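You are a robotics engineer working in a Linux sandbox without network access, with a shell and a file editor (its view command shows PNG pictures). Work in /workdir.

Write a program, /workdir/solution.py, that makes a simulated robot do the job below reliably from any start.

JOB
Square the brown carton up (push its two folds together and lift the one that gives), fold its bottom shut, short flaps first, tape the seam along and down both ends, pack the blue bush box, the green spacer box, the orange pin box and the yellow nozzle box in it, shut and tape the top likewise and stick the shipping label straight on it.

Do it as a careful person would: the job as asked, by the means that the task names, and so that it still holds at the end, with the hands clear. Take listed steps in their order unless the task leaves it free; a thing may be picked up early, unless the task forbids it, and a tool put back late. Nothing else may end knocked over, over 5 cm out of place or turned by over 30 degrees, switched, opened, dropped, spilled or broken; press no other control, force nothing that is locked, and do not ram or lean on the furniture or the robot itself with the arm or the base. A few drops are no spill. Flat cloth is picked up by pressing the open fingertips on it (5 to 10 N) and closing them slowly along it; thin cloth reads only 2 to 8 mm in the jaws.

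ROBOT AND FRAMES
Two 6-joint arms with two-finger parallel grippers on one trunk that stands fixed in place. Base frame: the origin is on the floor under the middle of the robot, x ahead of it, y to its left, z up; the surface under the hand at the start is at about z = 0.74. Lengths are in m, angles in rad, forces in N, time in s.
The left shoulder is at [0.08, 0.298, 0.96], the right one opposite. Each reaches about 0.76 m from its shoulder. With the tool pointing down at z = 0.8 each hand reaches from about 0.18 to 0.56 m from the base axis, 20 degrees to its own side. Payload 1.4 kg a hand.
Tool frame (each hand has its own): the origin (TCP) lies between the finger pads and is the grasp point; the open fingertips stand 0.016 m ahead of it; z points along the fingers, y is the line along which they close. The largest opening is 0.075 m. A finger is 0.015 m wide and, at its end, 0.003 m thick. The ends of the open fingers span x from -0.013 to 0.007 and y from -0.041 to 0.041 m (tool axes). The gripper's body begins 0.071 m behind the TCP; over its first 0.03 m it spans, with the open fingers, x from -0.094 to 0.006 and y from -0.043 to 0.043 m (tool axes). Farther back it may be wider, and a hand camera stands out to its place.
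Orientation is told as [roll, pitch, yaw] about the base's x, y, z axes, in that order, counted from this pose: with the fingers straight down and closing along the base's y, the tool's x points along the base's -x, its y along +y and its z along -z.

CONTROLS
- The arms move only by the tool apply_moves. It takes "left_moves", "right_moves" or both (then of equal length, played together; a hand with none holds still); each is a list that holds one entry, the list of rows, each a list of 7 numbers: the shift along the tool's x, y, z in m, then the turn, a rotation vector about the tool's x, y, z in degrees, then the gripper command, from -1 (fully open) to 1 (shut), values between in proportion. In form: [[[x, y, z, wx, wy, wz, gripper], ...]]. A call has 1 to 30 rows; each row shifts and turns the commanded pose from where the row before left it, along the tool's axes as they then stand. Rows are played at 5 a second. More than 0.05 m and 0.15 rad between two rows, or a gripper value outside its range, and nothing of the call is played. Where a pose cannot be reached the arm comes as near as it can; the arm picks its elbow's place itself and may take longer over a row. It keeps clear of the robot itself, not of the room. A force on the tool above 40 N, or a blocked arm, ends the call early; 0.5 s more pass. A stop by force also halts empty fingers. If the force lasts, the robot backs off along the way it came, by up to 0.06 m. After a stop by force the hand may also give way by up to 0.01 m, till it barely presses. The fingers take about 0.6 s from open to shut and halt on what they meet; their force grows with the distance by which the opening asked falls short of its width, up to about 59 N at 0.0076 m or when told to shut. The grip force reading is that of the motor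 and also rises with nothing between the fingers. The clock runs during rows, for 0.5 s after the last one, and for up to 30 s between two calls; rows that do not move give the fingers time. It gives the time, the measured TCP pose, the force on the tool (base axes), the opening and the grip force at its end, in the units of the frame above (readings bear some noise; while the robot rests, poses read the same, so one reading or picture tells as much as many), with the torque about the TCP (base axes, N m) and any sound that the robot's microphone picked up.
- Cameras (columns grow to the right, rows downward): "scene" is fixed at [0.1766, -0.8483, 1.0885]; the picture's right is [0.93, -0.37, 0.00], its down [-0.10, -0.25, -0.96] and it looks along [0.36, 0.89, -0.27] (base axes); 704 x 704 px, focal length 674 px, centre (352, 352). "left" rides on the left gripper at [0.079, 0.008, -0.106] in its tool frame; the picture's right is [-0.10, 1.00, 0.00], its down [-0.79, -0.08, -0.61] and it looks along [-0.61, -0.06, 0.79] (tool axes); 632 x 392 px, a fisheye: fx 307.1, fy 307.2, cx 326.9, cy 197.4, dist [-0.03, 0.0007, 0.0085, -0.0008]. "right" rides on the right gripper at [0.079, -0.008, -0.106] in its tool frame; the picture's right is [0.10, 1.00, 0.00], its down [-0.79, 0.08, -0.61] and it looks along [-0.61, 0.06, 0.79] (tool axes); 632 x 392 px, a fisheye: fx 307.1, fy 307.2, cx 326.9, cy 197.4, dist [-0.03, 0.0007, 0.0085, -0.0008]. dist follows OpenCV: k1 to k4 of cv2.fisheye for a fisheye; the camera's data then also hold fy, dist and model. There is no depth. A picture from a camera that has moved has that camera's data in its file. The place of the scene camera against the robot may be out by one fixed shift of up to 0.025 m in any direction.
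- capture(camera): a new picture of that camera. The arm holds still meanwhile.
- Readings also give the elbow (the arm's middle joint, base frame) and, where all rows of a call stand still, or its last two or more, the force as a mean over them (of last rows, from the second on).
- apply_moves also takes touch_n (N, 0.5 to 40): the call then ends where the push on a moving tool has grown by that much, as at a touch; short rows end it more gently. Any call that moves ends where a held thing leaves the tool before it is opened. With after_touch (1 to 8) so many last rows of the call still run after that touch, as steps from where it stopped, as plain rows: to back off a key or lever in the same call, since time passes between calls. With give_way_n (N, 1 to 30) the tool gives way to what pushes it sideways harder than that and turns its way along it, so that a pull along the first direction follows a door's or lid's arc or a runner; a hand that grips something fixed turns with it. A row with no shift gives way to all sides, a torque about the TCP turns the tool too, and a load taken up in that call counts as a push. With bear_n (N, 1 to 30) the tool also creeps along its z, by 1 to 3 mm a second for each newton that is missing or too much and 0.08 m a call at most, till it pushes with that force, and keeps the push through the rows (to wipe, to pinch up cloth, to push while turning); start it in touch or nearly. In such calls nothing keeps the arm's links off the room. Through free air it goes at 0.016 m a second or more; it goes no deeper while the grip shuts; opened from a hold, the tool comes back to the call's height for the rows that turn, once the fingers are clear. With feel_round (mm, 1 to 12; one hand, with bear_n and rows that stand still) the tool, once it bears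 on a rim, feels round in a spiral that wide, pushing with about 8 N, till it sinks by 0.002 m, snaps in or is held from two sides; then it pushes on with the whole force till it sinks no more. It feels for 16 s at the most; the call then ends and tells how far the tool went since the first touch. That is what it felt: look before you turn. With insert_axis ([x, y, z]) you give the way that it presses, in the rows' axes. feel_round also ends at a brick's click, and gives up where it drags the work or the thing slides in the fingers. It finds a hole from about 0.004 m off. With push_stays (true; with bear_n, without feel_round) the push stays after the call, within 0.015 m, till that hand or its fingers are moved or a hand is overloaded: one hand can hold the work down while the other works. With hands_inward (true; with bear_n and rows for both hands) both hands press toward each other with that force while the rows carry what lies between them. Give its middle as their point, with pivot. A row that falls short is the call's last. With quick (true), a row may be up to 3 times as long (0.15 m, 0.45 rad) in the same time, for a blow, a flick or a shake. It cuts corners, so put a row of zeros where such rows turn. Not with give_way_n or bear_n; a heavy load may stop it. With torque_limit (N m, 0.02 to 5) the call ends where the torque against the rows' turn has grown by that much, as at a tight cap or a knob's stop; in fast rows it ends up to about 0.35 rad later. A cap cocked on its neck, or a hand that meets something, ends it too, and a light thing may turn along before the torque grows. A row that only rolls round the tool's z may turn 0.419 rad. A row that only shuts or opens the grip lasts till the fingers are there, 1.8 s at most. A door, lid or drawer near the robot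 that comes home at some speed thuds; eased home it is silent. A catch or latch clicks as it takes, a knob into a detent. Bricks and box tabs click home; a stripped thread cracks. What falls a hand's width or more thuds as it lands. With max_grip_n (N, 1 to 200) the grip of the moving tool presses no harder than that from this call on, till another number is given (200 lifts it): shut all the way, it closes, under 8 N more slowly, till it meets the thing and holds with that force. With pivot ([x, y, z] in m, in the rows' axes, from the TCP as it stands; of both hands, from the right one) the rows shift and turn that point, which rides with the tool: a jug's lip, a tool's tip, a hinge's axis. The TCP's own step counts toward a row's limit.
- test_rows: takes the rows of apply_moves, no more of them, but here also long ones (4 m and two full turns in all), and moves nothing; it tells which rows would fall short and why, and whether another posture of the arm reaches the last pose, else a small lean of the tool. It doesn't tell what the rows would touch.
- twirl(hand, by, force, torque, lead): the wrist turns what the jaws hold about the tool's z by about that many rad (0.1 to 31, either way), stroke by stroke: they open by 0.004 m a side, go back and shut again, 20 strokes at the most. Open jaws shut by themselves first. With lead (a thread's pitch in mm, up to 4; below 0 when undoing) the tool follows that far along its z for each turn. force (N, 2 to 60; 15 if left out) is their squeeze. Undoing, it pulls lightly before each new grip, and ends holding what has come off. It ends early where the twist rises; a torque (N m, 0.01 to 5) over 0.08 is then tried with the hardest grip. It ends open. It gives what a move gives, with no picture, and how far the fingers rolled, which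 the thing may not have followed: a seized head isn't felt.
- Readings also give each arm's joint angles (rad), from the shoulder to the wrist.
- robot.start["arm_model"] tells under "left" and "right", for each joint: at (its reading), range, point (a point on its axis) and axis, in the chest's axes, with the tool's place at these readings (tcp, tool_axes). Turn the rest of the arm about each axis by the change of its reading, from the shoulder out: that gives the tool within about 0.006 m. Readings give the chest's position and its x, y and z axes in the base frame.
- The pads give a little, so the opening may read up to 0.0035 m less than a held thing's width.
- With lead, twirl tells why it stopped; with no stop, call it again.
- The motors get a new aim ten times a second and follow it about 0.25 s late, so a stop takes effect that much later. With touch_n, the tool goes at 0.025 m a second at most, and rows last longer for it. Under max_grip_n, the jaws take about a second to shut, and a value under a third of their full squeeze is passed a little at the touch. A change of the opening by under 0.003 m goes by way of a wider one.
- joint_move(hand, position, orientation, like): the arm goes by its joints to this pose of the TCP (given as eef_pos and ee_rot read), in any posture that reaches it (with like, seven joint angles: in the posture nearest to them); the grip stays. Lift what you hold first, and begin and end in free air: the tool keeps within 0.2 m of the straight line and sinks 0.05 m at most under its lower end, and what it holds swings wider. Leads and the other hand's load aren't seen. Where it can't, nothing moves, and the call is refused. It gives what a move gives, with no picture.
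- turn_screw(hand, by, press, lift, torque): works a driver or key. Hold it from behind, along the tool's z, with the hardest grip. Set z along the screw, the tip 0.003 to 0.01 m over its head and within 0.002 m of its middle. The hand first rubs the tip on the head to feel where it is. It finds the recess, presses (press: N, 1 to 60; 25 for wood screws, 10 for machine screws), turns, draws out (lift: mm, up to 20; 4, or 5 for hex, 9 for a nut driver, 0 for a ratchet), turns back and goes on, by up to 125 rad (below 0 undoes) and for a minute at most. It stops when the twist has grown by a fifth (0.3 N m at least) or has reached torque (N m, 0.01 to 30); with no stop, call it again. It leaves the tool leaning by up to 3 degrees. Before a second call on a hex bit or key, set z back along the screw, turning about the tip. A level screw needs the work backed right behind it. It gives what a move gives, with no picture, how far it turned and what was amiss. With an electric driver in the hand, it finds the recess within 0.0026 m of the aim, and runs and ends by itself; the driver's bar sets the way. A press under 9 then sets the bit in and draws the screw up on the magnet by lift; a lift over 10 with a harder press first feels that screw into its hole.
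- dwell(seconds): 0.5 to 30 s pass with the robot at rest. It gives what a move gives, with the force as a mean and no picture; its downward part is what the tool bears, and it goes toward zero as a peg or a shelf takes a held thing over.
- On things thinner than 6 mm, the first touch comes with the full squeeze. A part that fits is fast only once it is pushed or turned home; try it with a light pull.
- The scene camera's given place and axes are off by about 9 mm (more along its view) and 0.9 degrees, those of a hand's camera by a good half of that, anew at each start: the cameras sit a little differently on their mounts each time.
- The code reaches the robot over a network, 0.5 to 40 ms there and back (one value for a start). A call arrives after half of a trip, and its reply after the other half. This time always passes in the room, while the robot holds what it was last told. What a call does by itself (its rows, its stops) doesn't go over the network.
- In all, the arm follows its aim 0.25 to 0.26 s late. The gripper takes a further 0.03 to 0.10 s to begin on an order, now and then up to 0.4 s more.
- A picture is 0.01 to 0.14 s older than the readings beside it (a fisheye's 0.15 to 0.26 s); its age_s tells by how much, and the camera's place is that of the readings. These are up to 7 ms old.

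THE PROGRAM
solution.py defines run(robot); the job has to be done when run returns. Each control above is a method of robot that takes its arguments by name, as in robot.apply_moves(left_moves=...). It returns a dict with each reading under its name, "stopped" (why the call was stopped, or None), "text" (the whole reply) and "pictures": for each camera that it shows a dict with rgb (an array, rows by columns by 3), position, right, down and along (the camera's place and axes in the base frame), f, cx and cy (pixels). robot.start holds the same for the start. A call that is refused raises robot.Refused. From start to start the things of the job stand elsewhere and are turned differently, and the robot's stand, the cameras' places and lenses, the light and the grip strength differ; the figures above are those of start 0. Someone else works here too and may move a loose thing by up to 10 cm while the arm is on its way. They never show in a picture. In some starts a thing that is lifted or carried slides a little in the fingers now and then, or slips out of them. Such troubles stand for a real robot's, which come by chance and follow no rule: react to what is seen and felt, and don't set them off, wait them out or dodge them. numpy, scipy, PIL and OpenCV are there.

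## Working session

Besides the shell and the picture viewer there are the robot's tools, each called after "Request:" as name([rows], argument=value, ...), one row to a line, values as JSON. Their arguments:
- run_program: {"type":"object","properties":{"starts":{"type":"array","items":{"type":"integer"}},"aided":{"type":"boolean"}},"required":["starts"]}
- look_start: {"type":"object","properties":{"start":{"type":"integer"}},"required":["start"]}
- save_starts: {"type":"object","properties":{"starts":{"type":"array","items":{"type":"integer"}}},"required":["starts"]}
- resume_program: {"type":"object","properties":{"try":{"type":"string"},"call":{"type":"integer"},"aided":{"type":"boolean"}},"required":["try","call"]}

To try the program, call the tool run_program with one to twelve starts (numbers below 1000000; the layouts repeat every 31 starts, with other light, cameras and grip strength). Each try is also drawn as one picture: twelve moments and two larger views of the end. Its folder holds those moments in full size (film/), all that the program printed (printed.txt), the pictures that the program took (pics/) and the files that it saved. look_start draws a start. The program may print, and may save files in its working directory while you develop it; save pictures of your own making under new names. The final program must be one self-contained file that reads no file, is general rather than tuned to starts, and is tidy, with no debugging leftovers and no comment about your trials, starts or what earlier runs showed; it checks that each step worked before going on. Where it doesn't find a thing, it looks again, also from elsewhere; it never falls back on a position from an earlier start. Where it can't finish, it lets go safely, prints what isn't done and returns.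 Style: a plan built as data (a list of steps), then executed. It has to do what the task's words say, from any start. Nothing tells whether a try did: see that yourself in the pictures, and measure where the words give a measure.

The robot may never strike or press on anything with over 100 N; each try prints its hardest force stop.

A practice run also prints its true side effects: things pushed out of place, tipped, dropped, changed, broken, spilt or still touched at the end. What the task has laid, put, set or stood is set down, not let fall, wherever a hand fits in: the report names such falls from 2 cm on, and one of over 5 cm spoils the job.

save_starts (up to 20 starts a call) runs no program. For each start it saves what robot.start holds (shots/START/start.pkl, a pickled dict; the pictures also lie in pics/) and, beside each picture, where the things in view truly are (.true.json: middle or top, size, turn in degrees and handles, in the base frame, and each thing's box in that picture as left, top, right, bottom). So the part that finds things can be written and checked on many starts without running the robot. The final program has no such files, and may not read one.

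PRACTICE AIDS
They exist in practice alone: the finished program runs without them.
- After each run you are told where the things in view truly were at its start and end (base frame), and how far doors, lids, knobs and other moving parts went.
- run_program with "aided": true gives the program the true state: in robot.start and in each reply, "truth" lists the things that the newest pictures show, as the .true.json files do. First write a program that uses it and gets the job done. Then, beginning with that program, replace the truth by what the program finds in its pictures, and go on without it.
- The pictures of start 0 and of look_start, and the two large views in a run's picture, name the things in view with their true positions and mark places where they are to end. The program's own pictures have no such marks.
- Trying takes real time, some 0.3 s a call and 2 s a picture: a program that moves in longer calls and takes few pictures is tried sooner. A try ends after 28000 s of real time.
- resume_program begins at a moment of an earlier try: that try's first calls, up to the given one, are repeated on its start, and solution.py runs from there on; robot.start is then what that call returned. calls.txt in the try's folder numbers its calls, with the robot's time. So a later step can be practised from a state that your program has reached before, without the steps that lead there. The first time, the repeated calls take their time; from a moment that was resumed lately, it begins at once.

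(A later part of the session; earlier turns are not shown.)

```bash
cd /workdir; cat src/b_camera.py src/c_fit.py src/d_things.py
```

```text
# Sector of hue (degrees) and range of saturation, both after white balance.
COLOURS = {"card": (23, 45, 0.17, 1), "tape": (24, 40, 0.56, 1), "orange": (12, 27, 0.45, 1),
           "yellow": (42, 62, 0.4, 1), "green": (115, 160, 0.3, 1), "blue": (208, 236, 0.33, 1),
           "red": (-14, 9, 0.4, 1)}


def white_of(rgb):
    """The colour of the brightest neutral surfaces."""
    pixels = rgb.reshape(-1, 3)[::3].astype(float)
    low, high = pixels.min(1), pixels.max(1)
    neutral = (high < 250) & (low > 0.75 * high)
    return np.median(pixels[neutral & (low >= np.percentile(low[neutral], 90))], axis=0)


class View:
    """One picture with its camera model; `pose` maps camera axes (right, down, along) to the base."""

    def __init__(self, picture, white=None):
        self.rgb = np.asarray(picture["rgb"])
        axes = np.column_stack([picture["right"], picture["down"], picture["along"]])
        self.pose = Pose(picture["position"], Rotation.from_matrix(axes).as_matrix())
        self.focal = vec(picture["f"], picture.get("fy", picture["f"]))
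        self.centre = vec(picture["cx"], picture["cy"]) - 0.5
        self.dist = picture.get("dist")
        self.white = white_of(self.rgb) if white is None else white
        self.image = cv2.GaussianBlur((self.rgb / self.white).astype(np.float32), (0, 0), 0.7)
        self.hue, self.saturation, self.value = cv2.split(cv2.cvtColor(self.image, cv2.COLOR_RGB2HSV))
        self.hidden = ~self.inside(np.indices(self.hue.shape)[::-1].transpose(1, 2, 0))

    def _bend(self, theta):
        return theta * (1 + sum(k * theta ** (2 * i + 2) for i, k in enumerate(self.dist)))

    def project(self, points, pose=None):
        c = (pose or self.pose).inv() @ points
        if self.dist is None:
            return c[..., :2] / np.maximum(c[..., 2:], 1e-3) * self.focal + self.centre
        r = np.linalg.norm(c[..., :2], axis=-1, keepdims=True) + 1e-12
        return c[..., :2] / r * self._bend(np.arctan2(r, c[..., 2:])) * self.focal + self.centre

    def rays(self, pixels):
        m = (np.asarray(pixels, float) - self.centre) / self.focal
        r = np.linalg.norm(m, axis=-1, keepdims=True) + 1e-12
        theta = np.arctan(r)
        if self.dist is not None:
            theta = r.copy()
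            for _ in range(6):
                theta += r - self._bend(theta)
        return np.concatenate([m / r * np.sin(theta), np.cos(theta)], -1) @ self.pose.R.T

    def on_level(self, pixels, z):
        d = self.rays(pixels)
        return self.pose.p + d * (z - self.pose.p[2]) / np.minimum(d[..., 2:], -1e-3)

    def inside(self, pixels, margin=2):
        h, w = self.rgb.shape[:2]
        ok = np.all((pixels >= margin) & (pixels <= vec(w - 1 - margin, h - 1 - margin)), -1)
        if self.dist is not None:
            ok &= np.linalg.norm(pixels - self.centre, axis=-1) < 1.03 * self.focal[0]
        return ok

    def mask(self, colour):
        if colour == "white":
            return (self.saturation < 0.17) & (self.value > 0.42)
        if colour == "dark":
            return (self.saturation < 0.35) & (self.value < 0.42)
        first, last, least, most = COLOURS[colour]
        return (((self.hue - first) % 360 < last - first) & (self.saturation > least)
                & (self.saturation <= most) & (self.saturation * self.value > 0.045))

    def solid(self, colour):
        """The colour's mask with print, slits and specks closed."""
        return cv2.morphologyEx(self.mask(colour).astype(np.uint8), cv2.MORPH_CLOSE, np.ones((3, 3), np.uint8))

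    def hide(self, balls):
        """Mark what the balls cover, and dark pixels next to it, as not to be seen."""
        cover = np.zeros(self.hue.shape, np.uint8)
        angles = np.linspace(0, 2 * np.pi, 12, endpoint=False)[:, None]
        for *centre, radius in balls:
            ray = vec(*centre) - self.pose.p
            if np.linalg.norm(ray) > 1.3 * radius and unit(ray) @ self.pose.R[:, 2] > 0.25:
                a = unit(np.cross(ray, self.pose.R[:, 0]))
                rim = centre + radius * (np.cos(angles) * a + np.sin(angles) * np.cross(unit(ray), a))
                cv2.fillPoly(cover, [np.round(self.project(rim)).astype(np.int32)], 1)
        near = cv2.dilate(cover, np.ones((41, 41), np.uint8)) > 0
        self.hidden |= (cover > 0) | (near & self.mask("dark") & ~self.mask("card"))

    def paint(self, polygons):
        """The pixels that the polygons cover."""
        cover = np.zeros(self.hue.shape, np.uint8)
        for corners in polygons:
            rim = np.linspace(corners, np.roll(corners, -1, 0), 6, endpoint=False, axis=1).reshape(-1, 3)
            cv2.fillPoly(cover, [np.round(np.clip(self.project(rim), -3000, 3000) * 8).astype(np.int32)], 1, shift=3)
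        return cover > 0


def sample(image, pixels, outside=0.0):
    grid = np.asarray(pixels, np.float32)
    flat = grid if grid.ndim == 3 else grid[None]
    found = cv2.remap(np.asarray(image, np.float32), flat, None, cv2.INTER_LINEAR, borderValue=outside)
    return found if grid.ndim == 3 else found[0]


def outline_matches(view, corners, faces, mask, hidden, reach):
    """Pair points on a shape's outline with the mask's edge, looking `reach` pixels to either side.

    Returns each point as a mix of the corners, its outward normal, the pixel found, and how many were sought."""
    cover = view.paint(corners[list(face)] for face in faces)
    pixels = view.project(corners)
    mixes, ends = [], np.eye(len(corners))
    for a, b in {tuple(sorted(edge)) for face in faces for edge in zip(face, np.roll(face, 1))}:
        count = int(np.clip(np.linalg.norm(pixels[a] - pixels[b]) / 6, 1, 30))
        share = ((np.arange(count) + 0.7) / (count + 0.4))[:, None]
        mixes.append([ends[a] + t * (ends[b] - ends[a]) for t in (share, share + 0.01)])
    mix, further = np.concatenate(mixes, axis=1)
    at = view.project(mix @ corners)
    normal = (view.project(further @ corners) - at)[:, ::-1] * vec(1, -1)
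    normal /= np.linalg.norm(normal, axis=1, keepdims=True) + 1e-12
    side = sample(cover, at - 2.5 * normal) - sample(cover, at + 2.5 * normal)
    keep = (np.abs(side) > 0.8) & (sample(hidden, at, 1) == 0)
    mix, at, normal = mix[keep], at[keep], (normal * np.sign(side)[:, None])[keep]
    if not keep.any():
        return mix, normal, at, 0
    steps = np.arange(-reach - 5, reach + 6)
    lines = at[:, None] + steps[None, :, None] * normal[:, None]
    leaving = ndimage.correlate1d(sample(mask, lines), vec(1, 1, 1, 0, -1, -1, -1) / 3, axis=1, mode="nearest")
    blocked = ndimage.maximum_filter1d(sample(hidden, lines, 1), 7, axis=1) > 0
    slope = np.linalg.norm(np.gradient(sample(view.image, lines), axis=1), axis=2)
    good = (leaving > 0.5) & ~blocked & (np.abs(steps) <= reach)
    nearest = np.argmax(np.where(good, 2 + leaving - 0.7 * np.abs(steps) / reach, 0), axis=1)
    weight = (slope * (np.abs(steps - steps[nearest][:, None]) <= 2)) ** 4 + 1e-20
    found = at + normal * ((weight @ steps) / weight.sum(1))[:, None]
    ok = good.any(1)
    return mix[ok], normal[ok], found[ok], len(ok)


BLOCK_FACES = [(0, 1, 2, 3), (4, 5, 6, 7), (0, 1, 5, 4), (1, 2, 6, 5), (2, 3, 7, 6), (3, 0, 4, 7)]


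def rectangle(x0, x1, y0, y1, z=0.0):
    return np.array([(x0, y0, z), (x1, y0, z), (x1, y1, z), (x0, y1, z)], float)


def block(x0, x1, y0, y1, z0, z1):
    return np.vstack([rectangle(x0, x1, y0, y1, z) for z in (z0, z1)])


def placed(x, y, yaw, z=TABLE):
    return Pose((x, y, z), turn(EZ, yaw))


def nudged(pose, change):
    return Pose(pose.p + change[:3], Rotation.from_rotvec(change[3:]).as_matrix() @ pose.R)


class Shape:
    """Something whose corners follow from a few numbers, the first three mostly x, y and yaw.

    `parts` pairs a colour with the faces whose joint outline it fills; `spread` is how far each
    number may lie off its guess; `carrier` is the hand in whose tool axes the corners are given."""

    def __init__(self, build, parts, values, spread, carrier=None):
        self.build, self.parts, self.carrier = build, parts, carrier
        self.values, self.spread = vec(*values), vec(*spread)
        self.sought = self.agreeing = 0
        self.doubt = self.spread

    @property
    def place(self):
        return placed(*self.values[:3])

    @property
    def agreement(self):
        return self.agreeing / (self.sought + 5)


class Sight:
    """Takes pictures, fits shapes to them and learns the errors of joints and camera mounts."""

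    SLOTS = {"left": slice(0, 12), "right": slice(12, 24), "scene": slice(24, 30)}
    ARM_ERRORS = np.r_[[0.06] * 6, [0.005] * 3, [0.006] * 3]
    SCENE_ERRORS = np.r_[[0.02] * 3, [0.016] * 3]
    ARM_PLAY = vec(0.004, 0.003, 0.003, 0.007, 0.008, 0.01)
    SCENE_PLAY = np.r_[[0.001] * 3, [0.001] * 3]

    def __init__(self, arms):
        self.arms = arms
        self.errors = np.zeros(30)
        self.white = {name: white_of(np.asarray(p["rgb"])) for name, p in arms.robot.start["pictures"].items()}

    def look(self, *cameras):
        return [self.view(name, self.arms.robot.capture(camera=name)["pictures"][name]) for name in cameras]

    def view(self, name, picture):
        view = View(picture, self.white[name])
        view.name, view.play, view.mount = name, np.zeros(6), view.pose
        view.angles = {h: arm_posture(h, self.arms.reading(h))[0] for h in HANDS}
        if name in HANDS:
            view.mount = self.arms.reading(name).inv() @ view.pose
        view.beyond, view.widths = view.hidden, {h: round(self.arms.width(h), 3) for h in HANDS}
        self.hide_arms(view)
        return view

    def hide_arms(self, view):
        self.aim(view)
        view.hidden = view.beyond.copy()
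        for h in HANDS:
            view.hide(arm_balls(h, view.tools[h], view.widths[h]))

    def aim(self, view):
        """Put the camera where the errors say; returns how it shifts and turns with each of them."""
        errors = self.errors[self.SLOTS[view.name]]
        angles = {h: view.angles[h] + self.errors[self.SLOTS[h]][:6] + view.play * (h == view.name) for h in HANDS}
        view.tools = {h: arm_pose(h, angles[h]) for h in HANDS}
        if view.name not in HANDS:
            view.pose = nudged(view.mount, errors + view.play)
            return np.eye(6)
        tool, joints = view.tools[view.name], twists(view.name, angles[view.name])
        view.pose = tool @ nudged(view.mount, errors[6:])
        joints[:, :3] += np.cross(joints[:, 3:], view.pose.p - tool.p)
        return np.vstack([joints, np.kron(np.eye(2), tool.R.T)])

    def error_prior(self):
        """Inverse covariance of the errors; the joints' offsets nearly cancel at the fingertips."""
        prior = np.diag(np.r_[self.ARM_ERRORS, self.ARM_ERRORS, self.SCENE_ERRORS] ** -2)
        for h in HANDS:
            shifts = twists(h, arm_posture(h, Pose((0.34, 0.3 * SIDE[h], 0.87), DOWN))[0])[:, :3] / 0.0025
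            first = self.SLOTS[h].start
            prior[first:first + 6, first:first + 6] += shifts @ shifts.T
        return prior

    def fit(self, views, shapes, reaches=(12, 6, 3), learn=False):
        """Move the shapes (and, to learn, the cameras) till their outlines lie on those in the views."""
        ends = 30 + np.cumsum([0] + [len(s.values) for s in shapes] + [6] * len(views))
        slots = {id(item): np.arange(a, b) for item, a, b in zip([*shapes, *views], ends, ends[1:])}
        plays = [self.ARM_PLAY if v.name in HANDS else self.SCENE_PLAY for v in views]
        prior = np.diag(np.concatenate([np.full(30, 1e-6)] + [s.spread for s in shapes] + plays) ** -2)
        guess = np.concatenate([self.errors] + [s.values for s in shapes] + [np.zeros(6 * len(views))])
        if learn:
            prior[:30, :30], guess[:30] = self.error_prior(), 0
        now = np.concatenate([self.errors] + [s.values for s in shapes] + [v.play for v in views])
        for reach in reaches:
            matches = [(view, shape, *found) for view in views for shape in shapes
                       for found in self.matches(view, shape, reach)]
            for _ in range(3):
                normal, slope = prior.copy(), prior @ (now - guess)
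                motions = {id(v): self.aim(v) for v in views}
                built = {id(s): np.array([s.build(s.values + step) for step in
                                          1e-4 * np.eye(len(s.values) + 1, len(s.values), -1)]) for s in shapes}
                for shape in shapes:
                    shape.sought = shape.agreeing = 0
                for view, shape, mix, outward, found, sought in matches:
                    points = mix @ built[id(shape)]
                    points = view.tools[shape.carrier] @ points if shape.carrier else points
                    probed = np.sum((view.project(points[0] + 1e-5 * np.eye(4, 3, -1)[:, None]) - found) * outward, -1)
                    miss, pull = probed[0], (probed[1:] - probed[0]).T / 1e-5
                    by_error = -np.c_[pull, np.cross(points[0] - view.pose.p, pull)] @ motions[id(view)].T
                    by_error[:, :6] *= shape.carrier != view.name
                    by_value = np.sum((points[1:] - points[0]) * pull, -1).T / 1e-4
                    rows = np.c_[by_error, by_value, by_error[:, :6]]
                    index = np.r_[np.arange(30)[self.SLOTS[view.name]], slots[id(shape)], slots[id(view)]]
                    weight = 0.5 / (max(0.8, reach / 4) ** 2 + miss ** 2)
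                    normal[np.ix_(index, index)] += rows.T @ (rows * weight[:, None])
                    slope[index] += rows.T @ (weight * miss)
                    shape.sought += sought
                    shape.agreeing += np.sum(np.abs(miss) < 2)
                now = now - np.linalg.solve(normal, slope)
                self.errors = now[:30]
                for shape in shapes:
                    shape.values = now[slots[id(shape)]]
                for view in views:
                    view.play = now[slots[id(view)]]
        doubt = np.sqrt(np.diag(np.linalg.inv(normal)))
        for shape in shapes:
            shape.doubt = doubt[slots[id(shape)]]
        for view in views:
            self.aim(view)
        self.arms.offsets = {h: self.errors[self.SLOTS[h]][:6] for h in HANDS}

    def matches(self, view, shape, reach):
        if shape.carrier in HANDS and not len(shape.values) and shape.carrier != view.name:
            return []
        self.aim(view)
        corners = shape.build(shape.values)
        corners = view.tools[shape.carrier] @ corners if shape.carrier else corners
        hidden = view.hidden if len(shape.values) else view.beyond
        return [outline_matches(view, corners, faces, view.solid(colour), hidden, reach)
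                for colour, faces in shape.parts]


CELL = 0.003


def level_grid(region, z):
    x0, x1, y0, y1 = region
    x, y = np.meshgrid(np.arange(x0, x1, CELL), np.arange(y0, y1, CELL))
    return np.dstack([x, y, np.full_like(x, z)])


def evidence(views, colour, points):
    """From -1 to 1: how far the views agree that the points show the colour."""
    votes, seen = 0.0, 0.3
    for view in views:
        pixels = view.project(points)
        votes = votes + sample((2.0 * view.mask(colour) - 1) * ~view.hidden, pixels)
        seen = seen + sample(~view.hidden, pixels)
    return votes / seen


def search(views, layers, region, yaws):
    """The x, y and yaw at which a pattern fits best, and its score from -1 to 1.

    Each layer gives a colour, a height, a weight and a rectangle, less a second one if there is one."""
    half = int(1.42 * max(np.abs(layer[3]).max() for layer in layers) / CELL) + 1
    patch = level_grid((-half * CELL, (half + 0.5) * CELL) * 2, 0)
    maps = [evidence(views, colour, level_grid(region, TABLE + z)) for colour, z, *_ in layers]
    best = (-1.0, None)
    for yaw in yaws:
        x, y, _ = (patch @ turn(EZ, yaw)).transpose(2, 0, 1)
        score = 0
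        for seen, (_, _, weight, *areas) in zip(maps, layers):
            kernel = np.logical_xor.reduce([(x > x0) & (x < x1) & (y > y0) & (y < y1) for x0, x1, y0, y1 in areas])
            score = score + weight * cv2.filter2D(seen, -1, kernel / kernel.sum(), borderType=cv2.BORDER_CONSTANT)
        row, column = np.unravel_index(np.argmax(score), score.shape)
        best = max(best, (score.max() / sum(abs(layer[2]) for layer in layers),
                          (region[0] + column * CELL, region[2] + row * CELL, yaw)))
    return best[::-1]


BOXES = {"blue": (0.080, 0.050, 0.038), "green": (0.080, 0.045, 0.034),
         "orange": (0.075, 0.040, 0.030), "yellow": (0.070, 0.045, 0.036)}
LONG, SHORT, FLAP, BOARD = 0.24, 0.17, 0.086, 0.0035
HINGE = 0.047
HALF_LONG, HALF_SHORT = LONG / 2 + BOARD, SHORT / 2 + BOARD
HALF_TUBE, HALF_SHUT = HINGE + BOARD + FLAP, HINGE + 0.0055
HALF_FLAT = 0.207
LABEL = (-0.057, 0.057, -0.038, 0.038)
FEEDER = (-0.027, 0.083, -0.06, 0.06, 0.0, 0.075)
BIN = (-0.118, 0.118, -0.075, 0.075, 0.0, 0.125)
HANDLE = (-0.059, 0.069, -0.009, 0.009, -0.018, 0.013)
HUB, ROLLER = vec(0.13, 0.025, 0.0), vec(0.235, -0.033, 0.0)
GUN_HEIGHT = 0.029
WORKTOP = (0.15, 0.88, -0.85, 0.6)
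LOOSE = (0.05, 0.05, 30.0)


def grown(area, margin):
    return tuple(vec(*area[:4]) + margin * vec(-1, 1, -1, 1))


def quads(first, count):
    return [tuple(range(4 * i, 4 * i + 4)) for i in range(first, first + count)]


def finger_shape(hand):
    sections = ((0.016, -0.003, 0.007, 0.0031), (-0.003, -0.019, 0.0042, 0.0081), (-0.04, -0.0424, 0.013, 0.0126))
    corners = np.array([(x, side * (OPENING / 2 + y), z) for side in (-1, 1) for z, back, front, thick in sections
                        for x, y in ((back, 0), (front, 0), (front, thick))])
    faces = [(0, 1, 2), (9, 10, 11)] + [(i, i + 1, i + 4, i + 3) for i in (0, 1, 3, 4, 9, 10, 12, 13)]
    return Shape(lambda _: corners, [("dark", faces)], (), (), hand)


def flat_shape(values):
    """The flat carton about its middle: the folds run along x, the one that gives lies at -y."""
    profile = ((0.2045, 0.002), (0.2045, 0.005), (0.035, 0.0115), (-0.2065, 0.0115), (-0.2065, 0.008), (-0.035, 0.002))
    corners = np.array([(x, y, z) for x in (-0.1375, 0.1375) for y, z in profile])
    faces = [tuple(range(6)), tuple(range(6, 12))] + [(i, i + 1, i + 7, i + 6) for i in range(4)]
    return Shape(lambda v: placed(*v) @ corners, [("card", faces)], values, LOOSE)


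def flat_layers():
    area = (-HALF_TUBE, HALF_TUBE, -HALF_FLAT, HALF_FLAT)
    return [("card", 0.01, 1, area), ("card", 0.01, -0.5, grown(area, 0.04), area)]


def box_area(size):
    return -size[0] / 2, size[0] / 2, -size[1] / 2, size[1] / 2


def box_outline(name, size):
    """Corners and parts of a box; one that lies the right way up shows its white label."""
    corners = np.vstack([block(*box_area(size), 0, size[2]), rectangle(*grown(box_area(size), -0.006), size[2])])
    return corners, [(name, BLOCK_FACES)] + [("white", quads(2, 1))] * (size == BOXES[name])


def box_shape(name, size, floor, values):
    corners, parts = box_outline(name, size)
    return Shape(lambda v: placed(*v, floor) @ corners, parts, values, LOOSE)


def box_layers(name, size, floor):
    area, z = box_area(size), size[2] + floor - TABLE
    inner = grown(area, -0.007)
    return [(name, z, 2, area, grown(area, -0.006)), (name, z, -1, inner), ("white", z, 0.5, inner),
            (name, z, -0.5, grown(area, 0.02), grown(area, 0.004))]


def prism(first, count):
    """The faces of a prism whose two ends have `count` corners each, numbered from `first` on."""
    one, other = first + np.arange(2 * count).reshape(2, count)
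    return [tuple(one), tuple(other)] + list(zip(one, np.roll(one, 1), np.roll(other, 1), other))


def gun_corners():
    section = [(side * y, side * z) for side in (1, -1) for y, z in ((0.008, -0.015), (0.011, -0.011), (0.011, 0.011), (0.008, 0.015))]
    rings = [HUB + turn(EZ, a) @ vec(radius, 0, z) for radius, z in ((0.038, 0.024), (0.055, 0.024), (0.055, -0.024))
             for a in range(0, 360, 15)]
    return np.array([(x, *point) for x in HANDLE[:2] for point in section] + rings)


GUN_PARTS = [("red", prism(0, 8) + [tuple(range(16, 40))]), ("tape", prism(40, 24))]


def gun_shape(values):
    corners = gun_corners()
    return Shape(lambda v: placed(*v, TABLE + GUN_HEIGHT) @ corners, GUN_PARTS[:1], values, LOOSE)


def gun_layers():
    hub = (HUB[0], HUB[0], HUB[1], HUB[1])
    return [("red", 0.045, 1, HANDLE[:4]), ("red", 0.055, 1, grown(hub, 0.028)),
            ("tape", 0.05, 0.5, grown(hub, 0.05), grown(hub, 0.036))]


def feeder_shape(values):
    """The feeder about the middle of its label, whose free end points along -x."""
    corners = np.vstack([block(*FEEDER), rectangle(*LABEL, FEEDER[5])])
    return Shape(lambda v: placed(*v) @ corners, [("dark", BLOCK_FACES), ("white", quads(2, 1))], values, LOOSE)


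def feeder_layers():
    top, on_top = FEEDER[5], (FEEDER[0], *LABEL[1:])
    return [("white", top, 1, LABEL), ("dark", top, 1.5, FEEDER[:4], on_top)]


def bin_layers():
    return [("blue", 0.02, 1, BIN[:4]), ("blue", 0.11, 1, BIN[:4]), ("blue", 0.07, -0.5, grown(BIN, 0.02), BIN[:4])]


def carton_corners(shear, upper, lower):
    """The erected carton about its middle: walls and flaps in the order -x, -y, +x, +y."""
    across = vec(np.sin(np.radians(shear)), np.cos(np.radians(shear)), 0)
    ring = [a * HALF_LONG * EX + b * HALF_SHORT * across for a, b in ((-1, 1), (-1, -1), (1, -1), (1, 1))]
    corners = []
    for i, (a, b) in enumerate(zip(ring, np.roll(ring, -1, 0))):
        along, rise = unit(b - a), (HINGE + BOARD * (i % 2)) * EZ
        inward = np.cross(EZ, along)
        corners += [a - rise, b - rise, b + rise, a + rise]
        a, b = a + BOARD * along, b - BOARD * along
        for end, angle in ((1, np.radians(upper[i])), (-1, np.radians(lower[i]))):
            flap = FLAP * (np.sin(angle) * inward + end * np.cos(angle) * EZ)
            corners += [p + end * rise for p in (a, b, b + flap, a + flap)]
    return np.array(corners)


def carton_shape(values, resting, height, upper, lower, shear=0.0, shear_spread=5.0, flap_spread=5.0):
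    """The carton turned by `resting` with its middle `height` over the table.

    Its numbers are x, y, yaw, the shear and the angles of the four upper and the four lower flaps."""
    def build(v):
        return (placed(*v[:3]) @ Pose(height * EZ, resting)) @ carton_corners(v[3], v[4:8], v[8:])

    spread = (*LOOSE, shear_spread, *np.broadcast_to(flap_spread, 4), 2, 2, 2, 2)
    return Shape(build, [("card", quads(0, 12))], (*values, shear, *upper, *lower), spread)
```

```bash
cd /workdir; cat src/e_poses.py src/f_bench.py src/k_tape.py
```

```text
CRADLE_GAP = 0.014
CLAMP_GAP = 0.05


def cradle_gap(hand, angle):
    return CRADLE_GAP if angle < 30 else {"left": 0.002, "right": 0.032}[hand]


def cradle(hand, tube, angle=0.0, off=0.0, up=0.0):
    """The slightly open fingers round a fold of the lying carton, whose end walls stand at `angle`.

    With the inner finger resting on the flat carton, the outer one's tip is level with the fold's hinge,
    where a push opens it best. `tube` is the middle of the wall on the table."""
    if hand == "left":
        tilt = np.interp(angle, (0, 4, 22, 45), (18, 26, 40, 32))
        tip = vec(0, LONG / 2 + 0.006 * (angle >= 30), 0.003)
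    else:
        tilt, depth = np.interp(angle, (0, 4, 30), (17, 25, 38)), np.interp(angle, (22, 60, 90), (0, 0.004, 0.012))
        slope, beyond = max(angle, 90 - tilt), np.interp(angle, (22, 45), (0, BOARD))
        fold = vec(0, -LONG / 2, BOARD) + turn(EX, -max(angle, 2)) @ vec(0, -SHORT, -beyond)
        tip = fold + vec(0, depth * cos(slope) / sin(slope), -depth)
    axes = turn(EX, -SIDE[hand] * tilt) @ hanging(0, 3 + 14 * sin(min(angle, 90)) * (hand == "right"))
    return tube @ fingertip(tip + vec(0, SIDE[hand] * off, up), axes, SIDE[hand] * cradle_gap(hand, angle) / 2)


def clamp(hand, middle, half, pitch, slant):
    """Both fingertips on a wall `half` beside `middle`, turned by `pitch` about the line between the hands."""
    inward, ahead = -SIDE[hand] * EY, vec(sin(pitch), 0, -cos(pitch))
    axes = tool_axes(sin(slant) * inward + cos(slant) * ahead, np.cross(ahead, inward))
    return middle @ fingertip(-half * inward, axes)


def watching(hand, target, place):
    """The pose at `place` from which the hand's camera sees the target clear of the fingers, and how poorly."""
    yaw = np.degrees(np.arctan2(*(target - place)[1::-1]))
    for lean in range(-10, 80, 4):
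        pose = Pose(place, hanging(yaw, lean))
        x, _, along = pose.inv() @ target - CAMERA
        if -x < 0.42 * along and joint_room(hand, pose) > 0.1:
            return pose, abs(0.38 + x / along)
    return pose, np.inf


def box_grips(size, ways):
    """For each (lean, roll, skew, shift) and either end: its cost, the pose that takes a box and how it then sits."""
    grips = []
    for (lean, roll, skew, shift), end in product(ways, (0, 180)):
        tip = vec(shift + 0.01 * sin(lean), 0, max(0.013, size[2] - 0.02) + 0.006 * sin(lean) ** 2)
        take = fingertip(tip + 0.01 * abs(sin(roll)) * EZ, turn(EZ, skew) @ turn(EX, roll) @ hanging(0, lean))
        cost = abs(lean - 30) / 20 + (roll / 12) ** 2 + (skew / 15) ** 2 + (shift / 0.015) ** 2
        grips.append((cost, placed(0, 0, end, 0) @ take, fingertip(tip, hanging(0, lean))))
    return sorted(grips, key=lambda grip: grip[0])


PACKING_WAYS = tuple(product((22, 32, 40, 47), (0, -10, 10, -18, 18), (0, -18, 18), (0, 0.012)))
ANY_WAYS = tuple(product((-10, 5, 22, 35, 45, 52, 57), (0, -10, 10, -20, 20), (0, -20, 20), (0, 0.012, -0.012, -0.022)))


def backed_off(pose, distance):
    """The pose drawn back and up within the plane between the fingers."""
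    up = unit(EZ - pose.R[:, 1] * pose.R[2, 1])
    return pose.moved(distance * unit(up - pose.R[:, 2]))


class Block:
    """A cuboid to keep clear of."""

    def __init__(self, pose, bounds):
        self.pose, self.bounds = pose, vec(*bounds)
        self.local = pose.inv()

    def clearance(self, balls):
        at = self.local @ balls[:, :3]
        beyond = np.maximum(self.bounds[::2] - at, at - self.bounds[1::2])
        return np.min(np.linalg.norm(np.maximum(beyond, 0), axis=1) + np.minimum(beyond.max(1), 0) - balls[:, 3])

    def rim(self):
        """Points round its sides, as balls without size."""
        corners = rectangle(*self.bounds[:5])
        points = np.linspace(corners, np.roll(corners, 1, 0), 4, endpoint=False).reshape(-1, 3) + 0.005 * EZ
        return np.c_[self.pose @ points, np.zeros(len(points))]


def box_block(place, size):
    return Block(place, (*box_area(size), 0, size[2]))


def flat_block(place):
    return Block(place, (-HALF_TUBE, HALF_TUBE, -HALF_FLAT, HALF_FLAT, 0, 0.012))


def standing_block(place, spare=0.0, height=0.19):
    return Block(placed(*place.p[:2], place.yaw), (*grown(box_area((2 * HALF_LONG, 2 * HALF_SHORT)), spare), 0, height))


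def tube_of(flat):
    return flat.moved(flat.R @ EY * (HALF_FLAT - LONG / 2 - 0.002))


def flat_of(tube):
    return tube.moved(tube.p - tube_of(tube).p)


class Bench:
    """What is known of the table and the things on it, and where there is room."""

    def __init__(self):
        self.edge = self.end = None
        self.bin = self.feeder = self.gun = self.gun_home = self.flat = None
        self.boxes, self.sizes = {}, dict(BOXES)
        self.carton = self.lying = self.standing = None
        self.bottom_down, self.shear = False, 0.0
        self.squaring = self.work = None

    def stand(self, place, flaps=FLAP):
        """Note where the carton stands (the middle of its upper opening, x along it) and how high its flaps reach."""
        self.standing, self.carton = place, standing_block(place, 0.004, place.p[2] + flaps + 0.004 - TABLE)

    def named(self):
        found = {"table": Block(Pose(), (self.edge, 1.5, -1, 1, 0, TABLE - 0.003)),
                 "stand": Block(Pose(), (-0.3, 0.165, -0.445, 0.445, 0, 0.868)),
                 "board": Block(Pose((self.edge + 0.455, 0, TABLE), turn(EY, 25)), (0, 0.1, -0.6, 0.3, 0, 0.4)),
                 "bin": Block(self.bin, BIN), "feeder": Block(self.feeder, FEEDER),
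                 "label": Block(self.feeder, (*LABEL, FEEDER[5] - 0.01, FEEDER[5])),
                 "rolls": Block(placed(*self.gun_home.p[:2], 0), (-0.06, 0.22, -0.3, -0.1, 0, 0.05)),
                 "gun": self.gun and Block(self.gun, (HUB[0] - 0.05, 0.19, -0.045, 0.08, 0, 0.058)),
                 "handle": self.gun and Block(self.gun, (HANDLE[0], 0.25, -0.04, 0.01, 0, 0.05)),
                 "carton": self.carton}
        found.update({name: box_block(place, self.sizes[name]) for name, place in self.boxes.items()})
        return found

    def obstacles(self, *skip):
        return [thing for name, thing in self.named().items() if thing and name not in skip]

    def fixtures(self):
        return self.obstacles("table", "carton", *BOXES)

    def choose_places(self):
        """Pick where the carton is squared up, and where it is folded, taped and packed."""
        fixed, x = self.fixtures(), max(0.39, self.edge + 0.12)

        def squaring_room(tube):
            hands = [margin(h, cradle(h, tube, off=0.012), CRADLE_GAP, fixed) for h in HANDS]
            hands += [max(margin(h, clamp(h, tube.moved(0.11 * EZ), HALF_LONG + 0.03, 60, slant), CLAMP_GAP, fixed)
                          for slant in (40, 55)) for h in HANDS]
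            rims = [chain((-HALF_TUBE, y, z, 0), (HALF_TUBE, y, z, 0), 8)
                    for y, z in ((-0.3, 0.01), (0.12, 0.01), (0.19, 0.07), (0.24, 0.12))]
            swept = carried(tube, np.vstack(rims))
            rooms = np.minimum(hands + [thing.clearance(swept) for thing in fixed], 0.025)
            return rooms.sum() + 3 * rooms.min() - 0.05 * np.hypot(*(tube.p[:2] - (x + 0.02, -0.17))) - 2e-4 * abs(tube.yaw)

        self.squaring = max((placed(x + ahead, y, yaw) for ahead in (-0.02, 0, 0.02) for yaw in (-14, -7, 0, 7)
                             for y in np.arange(-0.24, 0, 0.02)), key=squaring_room)

        def work_room(place):
            rim = standing_block(place).rim() + (0, 0, 0.04, 0)
            near = min(thing.clearance(rim) for thing in fixed)
            stretch = np.linalg.norm((place.p - shoulder("left"))[:2])
            return min(near, 0.05) - max(stretch - 0.54, 0) - 0.2 * abs(place.p[1] + 0.12) - 0.1 * abs(place.p[0] - x)

        self.work = max((placed(x + ahead, y, -28) for ahead in (-0.01, 0) for y in np.arange(-0.16, -0.04, 0.01)),
                        key=work_room)

    def work_space(self):
        """The room that the carton will sweep."""
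        swept = [standing_block(self.work, 0.03)]
        if self.flat:
            goal, stood = flat_of(self.squaring), self.squaring.turned(EZ, -90)
            swept += [flat_block(self.flat.toward(goal, share)) for share in (0.3, 0.6)]
            swept += [flat_block(goal.moved(0.045 * goal.R[:, 1]))]
            swept += [standing_block(stood.toward(self.work, share), 0.015) for share in (0, 0.3, 0.6, 0.8)]
        return swept

    def grasps(self, hand, name, place, ways, obstacles):
        """Yield the ways to take a box, best first: the pose, the gap and how the box then sits."""
        width = self.sizes[name][1]
        for _, take, hold in box_grips(self.sizes[name], ways):
            pose = place @ take
            if joint_room(hand, pose) > 0.08:
                for gap in (min(OPENING, width + 0.026), width + 0.015):
                    if all(clearance(hand, backed_off(pose, d), gap, obstacles) > 0.003 for d in (0, 0.03, 0.07)):
                        yield pose, gap, hold
                        break

    def well_placed(self, name, place, spare=0.0):
        """Whether a box there is out of the carton's way and can later be taken for packing."""
        rim = box_block(place, self.sizes[name]).rim()
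        if min(zone.clearance(rim) for zone in self.work_space()) < spare:
            return False
        obstacles = self.obstacles("carton", name) + [standing_block(self.work, 0.01)]
        return any(self.grasps("left", name, place, PACKING_WAYS[:1] if spare else PACKING_WAYS, obstacles))

    def parking_places(self, name):
        """Yield free places for a box, handiest first."""
        others = self.obstacles("table", name)
        spots = product(np.arange(self.edge + 0.045, 0.62, 0.0125), np.arange(-0.05, self.end - 0.035, 0.0125))
        for x, y in sorted(spots, key=lambda s: np.hypot(s[0] - self.edge - 0.07, s[1] - self.end + 0.04)):
            for yaw in (0, -30, -60):
                place = placed(x, y, yaw)
                rim = box_block(place, self.sizes[name]).rim()
                if min(thing.clearance(rim) for thing in others) > 0.022 and self.well_placed(name, place, 0.01):
                    yield place

    def relay_places(self):
        """Places on the flat carton where the right hand can leave a box for the left."""
        return [placed(*(self.flat @ vec(x, y, 0))[:2], yaw, TABLE + 0.01)
                for y in (0.14, 0.11) for x in (-0.03, 0.02, 0.07) for yaw in (0, 15, 30)]

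    def route_for(self, name, hand):
        """A grasp of the box and a place where that hand can set it down, or None."""
        obstacles = self.obstacles(name)
        places = list(islice(self.parking_places(name), 60)) if hand == "left" else self.relay_places()
        for pose, gap, hold in self.grasps(hand, name, self.boxes[name], ANY_WAYS, obstacles):
            for place in places:
                if all(margin(hand, backed_off(place @ hold, d), self.sizes[name][1] + 0.014, obstacles) > 0.006
                       for d in (0.004, 0.05)):
                    return (pose, gap, hold), place
        return None


def clearance(hand, pose, gap, obstacles):
    balls = arm_balls(hand, pose, round(gap, 3))
    return min([thing.clearance(balls) for thing in obstacles] + [body_gap(hand, pose, gripper_balls(0.0))])


def margin(hand, pose, gap, obstacles):
    """The lesser of the clearance and the room in the joints, a radian counting as 0.1 m."""
    return min(0.1 * joint_room(hand, pose), clearance(hand, pose, gap, obstacles))


PLAIN_GRIP = Pose((0.035, 0, -0.008), hanging(0, 30))
TAPING_GRIP = Pose((0.04, 0, -0.008), hanging(180, -15))
GUN_WEIGHT, GUN_MIDDLE = 5.0 * EZ, vec(0.1, 0.01, 0)
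GUN_GAP = 0.05
GUN_BALLS = np.vstack([chain((-0.045, 0, 0, 0.016), (0.06, 0, 0, 0.016), 5),
                       [(*(HUB + turn(EZ, a) @ vec(0.033, 0, 0)), 0.026) for a in range(0, 360, 45)],
                       *(chain((0.185, 0, z, 0.013), (*ROLLER[:2], z, 0.013), 3) for z in (-0.013, 0.013))])
ROLLER_RADIUS = 0.012
END, TOP = HALF_LONG + ROLLER_RADIUS, 2 * BOARD + ROLLER_RADIUS

# The roller's way: along the seam, height, the gun's tilt, and its push along the seam and upward.
UP_FAR_END = ((END + 0.03, 0.03, 10, 0, 0), (END + 0.025, -0.041, 3, 0, 0), (END + 0.008, -0.041, 3, 0, 0),
              *((END, z, 3, -5, 0) for z in (-0.041, -0.041, -0.036, -0.025, -0.014, -0.003)),
              (END + 0.006, 0.005, 3, 0, 0), (END, TOP + 0.015, 10, 0, 0))
FAR_HALF = ((0.115, TOP + 0.012, 15, 0, 0), *((u, TOP, 15, 0, -6) for u in (0.115, 0.115, *np.linspace(0.11, 0.03, 6))))
NEAR_HALF = tuple((u, TOP, tilt, 0, -6) for u, tilt in np.linspace((0.015, 17), (-0.115, 45), 9))
DOWN_NEAR_END = ((-0.125, TOP + 0.008, 48, 0, 0), (-END - 0.012, TOP, 52, 0, 0), (-END - 0.012, -0.012, 55, 0, 0),
                 *(dab for z in (-0.016, -0.011, -0.022, -0.031, -0.04) for dab in
                   ((-END - 0.005, z, 55, 0, 0), (-END, z, 55, 5, 0))))
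TEAR_OFF = ((-END - 0.02, -0.05, 50, 0, 0), (-END - 0.05, -0.01, 20, 0, 0), (-END - 0.03, 0.09, 20, 0, 0))
SEAM = ([(vec(u, 0, 2 * BOARD), EZ) for u in np.linspace(-0.11, 0.11, 12)]
        + [(vec(end * HALF_LONG, 0, z), end * EX) for end in (-1, 1) for z in (-0.008, -0.023, -0.038)])


def gun_frame(place, lift=0.0):
    return place.moved((GUN_HEIGHT + lift) * EZ)


def bearing_gun(gun, grip, push=(0, 0, 0)):
    """What to command so that the gun stands at its pose while its roller pushes."""
    return loaded("right", gun @ grip, GUN_WEIGHT + push, gun @ ROLLER, np.cross(gun.R @ (GUN_MIDDLE - ROLLER), GUN_WEIGHT))


def gun_on(carton, along, z, tilt):
    """The gun with its roller over the seam, the handle leading toward the near end by `tilt`."""
    R = turn(EY, -tilt) @ np.column_stack([-EZ, EX, -EY])
    return carton @ Pose(vec(along, 0, z) - R @ ROLLER, R)


def holds_gun(job):
    return 0.014 < job.arms.width("right") < 0.028


def gun_rest(bench):
    """A place near the gun's own where it can be taken the way round that taping needs."""
    obstacles = bench.obstacles("gun", "handle", "table", "carton") + [standing_block(bench.work, 0.035)]
    home = bench.gun_home

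    def merit(place):
        gun = gun_frame(place)
        reach = min(joint_room("right", (gun @ grip).moved(z * EZ)) for grip in (PLAIN_GRIP, TAPING_GRIP) for z in (0, 0.06))
        room = min(thing.clearance(carried(gun, GUN_BALLS)) for thing in obstacles)
        shift, angle = home.apart(place)
        return min(reach, 0.2) + 5 * min(room, 0.03, place.p[0] - bench.edge) - 0.5 * shift - 0.03 * angle

    return max((placed(home.p[0] + x, home.p[1] + y, home.yaw + angle) for angle in range(0, 91, 10)
                for x in (0, -0.03, 0.03) for y in (0, -0.04, -0.08, 0.04)), key=merit)


def take_gun(job, grip):
    arms, bench = job.arms, job.bench
    for _ in range(5):
        planned = bench.gun
        if grip is TAPING_GRIP and joint_room("right", gun_frame(planned) @ grip) < 0.05:
            shift_gun(job, gun_rest(bench))
            continue
        job.travel("right", backed_off(gun_frame(planned) @ grip, 0.09), GUN_GAP)
        bench.gun = job.find("gun", "right", planned)
        gun = gun_frame(bench.gun)
        if np.all(np.less(arms.aim("right").apart(backed_off(gun @ grip, 0.09)), (0.02, 0.15))):
            if not arms.go("right", backed_off(gun @ grip, 0.05), gun @ grip, speed=0.1):
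                arms.play([{"right_gap": 0.0, "rows": 5}], max_grip_n=200)
            if holds_gun(job):
                arms.go("right", *(bearing_gun(gun.moved(z * EZ), grip) for z in (0, 0.012)), speed=0.08)
            if holds_gun(job):
                place, bench.gun, job.loads["right"] = bench.gun, None, carried(grip.inv(), GUN_BALLS)
                return place
            arms.play([{"right_gap": GUN_GAP, "rows": 3}, {"right": backed_off(gun @ grip, 0.07)}])
    raise Failed("the tape gun cannot be taken")


def lay_gun(job, place, grip):
    """Lower the gun, which hangs over its place, and let go."""
    arms, pose = job.arms, gun_frame(place) @ grip
    arms.go("right", bearing_gun(gun_frame(place, 0.015), grip), speed=0.1)
    arms.go("right", bearing_gun(gun_frame(place), grip), pose, touch_n=12)
    arms.play([{"right_gap": GUN_GAP, "rows": 4}, {"right": backed_off(pose, 0.09)}], speed=0.1)
    job.bench.gun, job.loads["right"] = place, None


def shift_gun(job, place):
    take_gun(job, PLAIN_GRIP)
    lay_gun(job, place, PLAIN_GRIP)


def seen_grip(job, grip):
    """How the gun truly sits in the fingers."""
    def slid(v):
        return Pose(R=turn(EY, v[2])) @ grip.inv() @ Pose((v[0], 0, v[1]))

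    corners = gun_corners()
    shape = Shape(lambda v: slid(v) @ corners, GUN_PARTS, (0, 0, 0), (0.01, 0.001, 6), "right")
    job.sight.fit(job.sight.look("left", "scene"), [shape], (30, 15, 6, 3))
    return slid(shape.values).inv() if shape.agreement > 0.4 else grip


def roll_tape(job, way, grip, allowances):
    """Lead the roller along its way. For each push, `allowances` keeps what makes up for the arm's give
    across that push and for where the card was met along it."""
    arms, carton = job.arms, job.bench.standing
    for along, z, tilt, ahead, up in way:
        gun, push = gun_on(carton, along, z, tilt), carton.R @ vec(ahead, 0, up)
        shift = allowances.get((ahead, up), allowances[0, 0])
        if arms.go("right", bearing_gun(gun.moved(shift), grip, push), speed=0.06) or not holds_gun(job):
            raise Failed("the tape gun was held up")
        miss = gun @ ROLLER - arms.pose("right") @ grip.inv() @ ROLLER
        inward = np.outer(push, push) / max(push @ push, 1)
        shift = (np.eye(3) - inward) @ (shift + 0.7 * miss) + inward @ (allowances[0, 0] - miss)
        allowances[ahead, up] = np.clip(shift, -0.025, 0.025)


def lay_strip(job):
    """Tape up the far end, along the seam and down the near end, while the left hand keeps the carton down."""
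    arms, carton = job.arms, job.bench.standing
    place = take_gun(job, TAPING_GRIP)
    job.travel("right", bearing_gun(gun_on(carton, *UP_FAR_END[0][:3]), TAPING_GRIP))
    grip, allowances = seen_grip(job, TAPING_GRIP), {(0, 0): np.zeros(3)}
    roll_tape(job, UP_FAR_END, grip, allowances)
    grip = seen_grip(job, grip)
    roll_tape(job, FAR_HALF, grip, allowances)
    hold = carton @ fingertip(vec(0.03, 0.055, 2 * BOARD), hanging(-45, 37))
    aside = hold.moved(carton.R @ vec(-0.04, 0.12, 0.04))
    arms.play([{"left": straddle(carton)}, {"left": straddle(carton).ahead(-0.03)},
               {"left": straddle(carton, 0.02, 0.14).ahead(-0.03), "left_gap": 0.0}, {"left": aside}], speed=0.12)
    roll_tape(job, NEAR_HALF, grip, allowances)
    arms.go("left", hold.moved(0.03 * EZ), speed=0.12)
    arms.bear("left", hold, -15 * EZ)
    roll_tape(job, DOWN_NEAR_END + TEAR_OFF, grip, allowances)
    arms.go("left", hold, hold.moved(0.03 * EZ), aside, speed=0.12)
    job.travel("right", bearing_gun(gun_frame(place, 0.05), grip))
    lay_gun(job, place, grip)


def tape_contrast(views, carton, point, outward):
    """How much more strongly coloured the seam is there than the card beside it; None where it is not seen."""
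    row = carton @ (point + np.outer((-0.05, -0.04, 0.04, 0.05, -0.012, -0.004, 0.004, 0.012), EY))
    for view in sorted(views, key=lambda v: -unit(v.pose.p - row[0]) @ carton.R @ outward):
        pixels = view.project(row)
        clear, colour = sample(view.hidden, pixels, 1) == 0, sample(view.saturation, pixels)
        if unit(view.pose.p - row[0]) @ carton.R @ outward > 0.15 and clear[:4].sum() > 1 and clear[4:].sum() > 1:
            return np.median(colour[4:][clear[4:]]) - np.median(colour[:4][clear[:4]])
    return None


def is_taped(job):
    """Look at the seam and both ends, from further places as long as a stretch is hidden."""
    bench, views = job.bench, []
    for left, right in (((-0.17, 0.06, 0.09), (0.22, -0.15, 0.06)), ((-0.12, 0.12, 0.15), (0.14, -0.13, 0.14))):
        for h, place in zip(HANDS, (left, right)):
            target = bench.standing @ vec(-0.05 * SIDE[h], 0, 0)
            job.travel(h, watching(h, target, bench.standing @ place)[0], OPENING)
        views += job.sight.look(*HANDS, "scene")
        find_carton(job, SHUT, views=views)
        contrasts = [tape_contrast(views, bench.standing, *spot) for spot in SEAM]
        if None not in contrasts:
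            break
    return all(contrast > 0.07 for contrast in contrasts if contrast is not None)


def tape_seam(job):
    for attempt in range(3):
        if attempt:
            carton = job.bench.standing
            job.travel("left", straddle(carton, 0.05), OPENING)
            job.arms.bear("left", straddle(carton), -14 * EZ)
        lay_strip(job)
        if is_taped(job):
            return
    raise Failed("the tape does not cover the seam")
```

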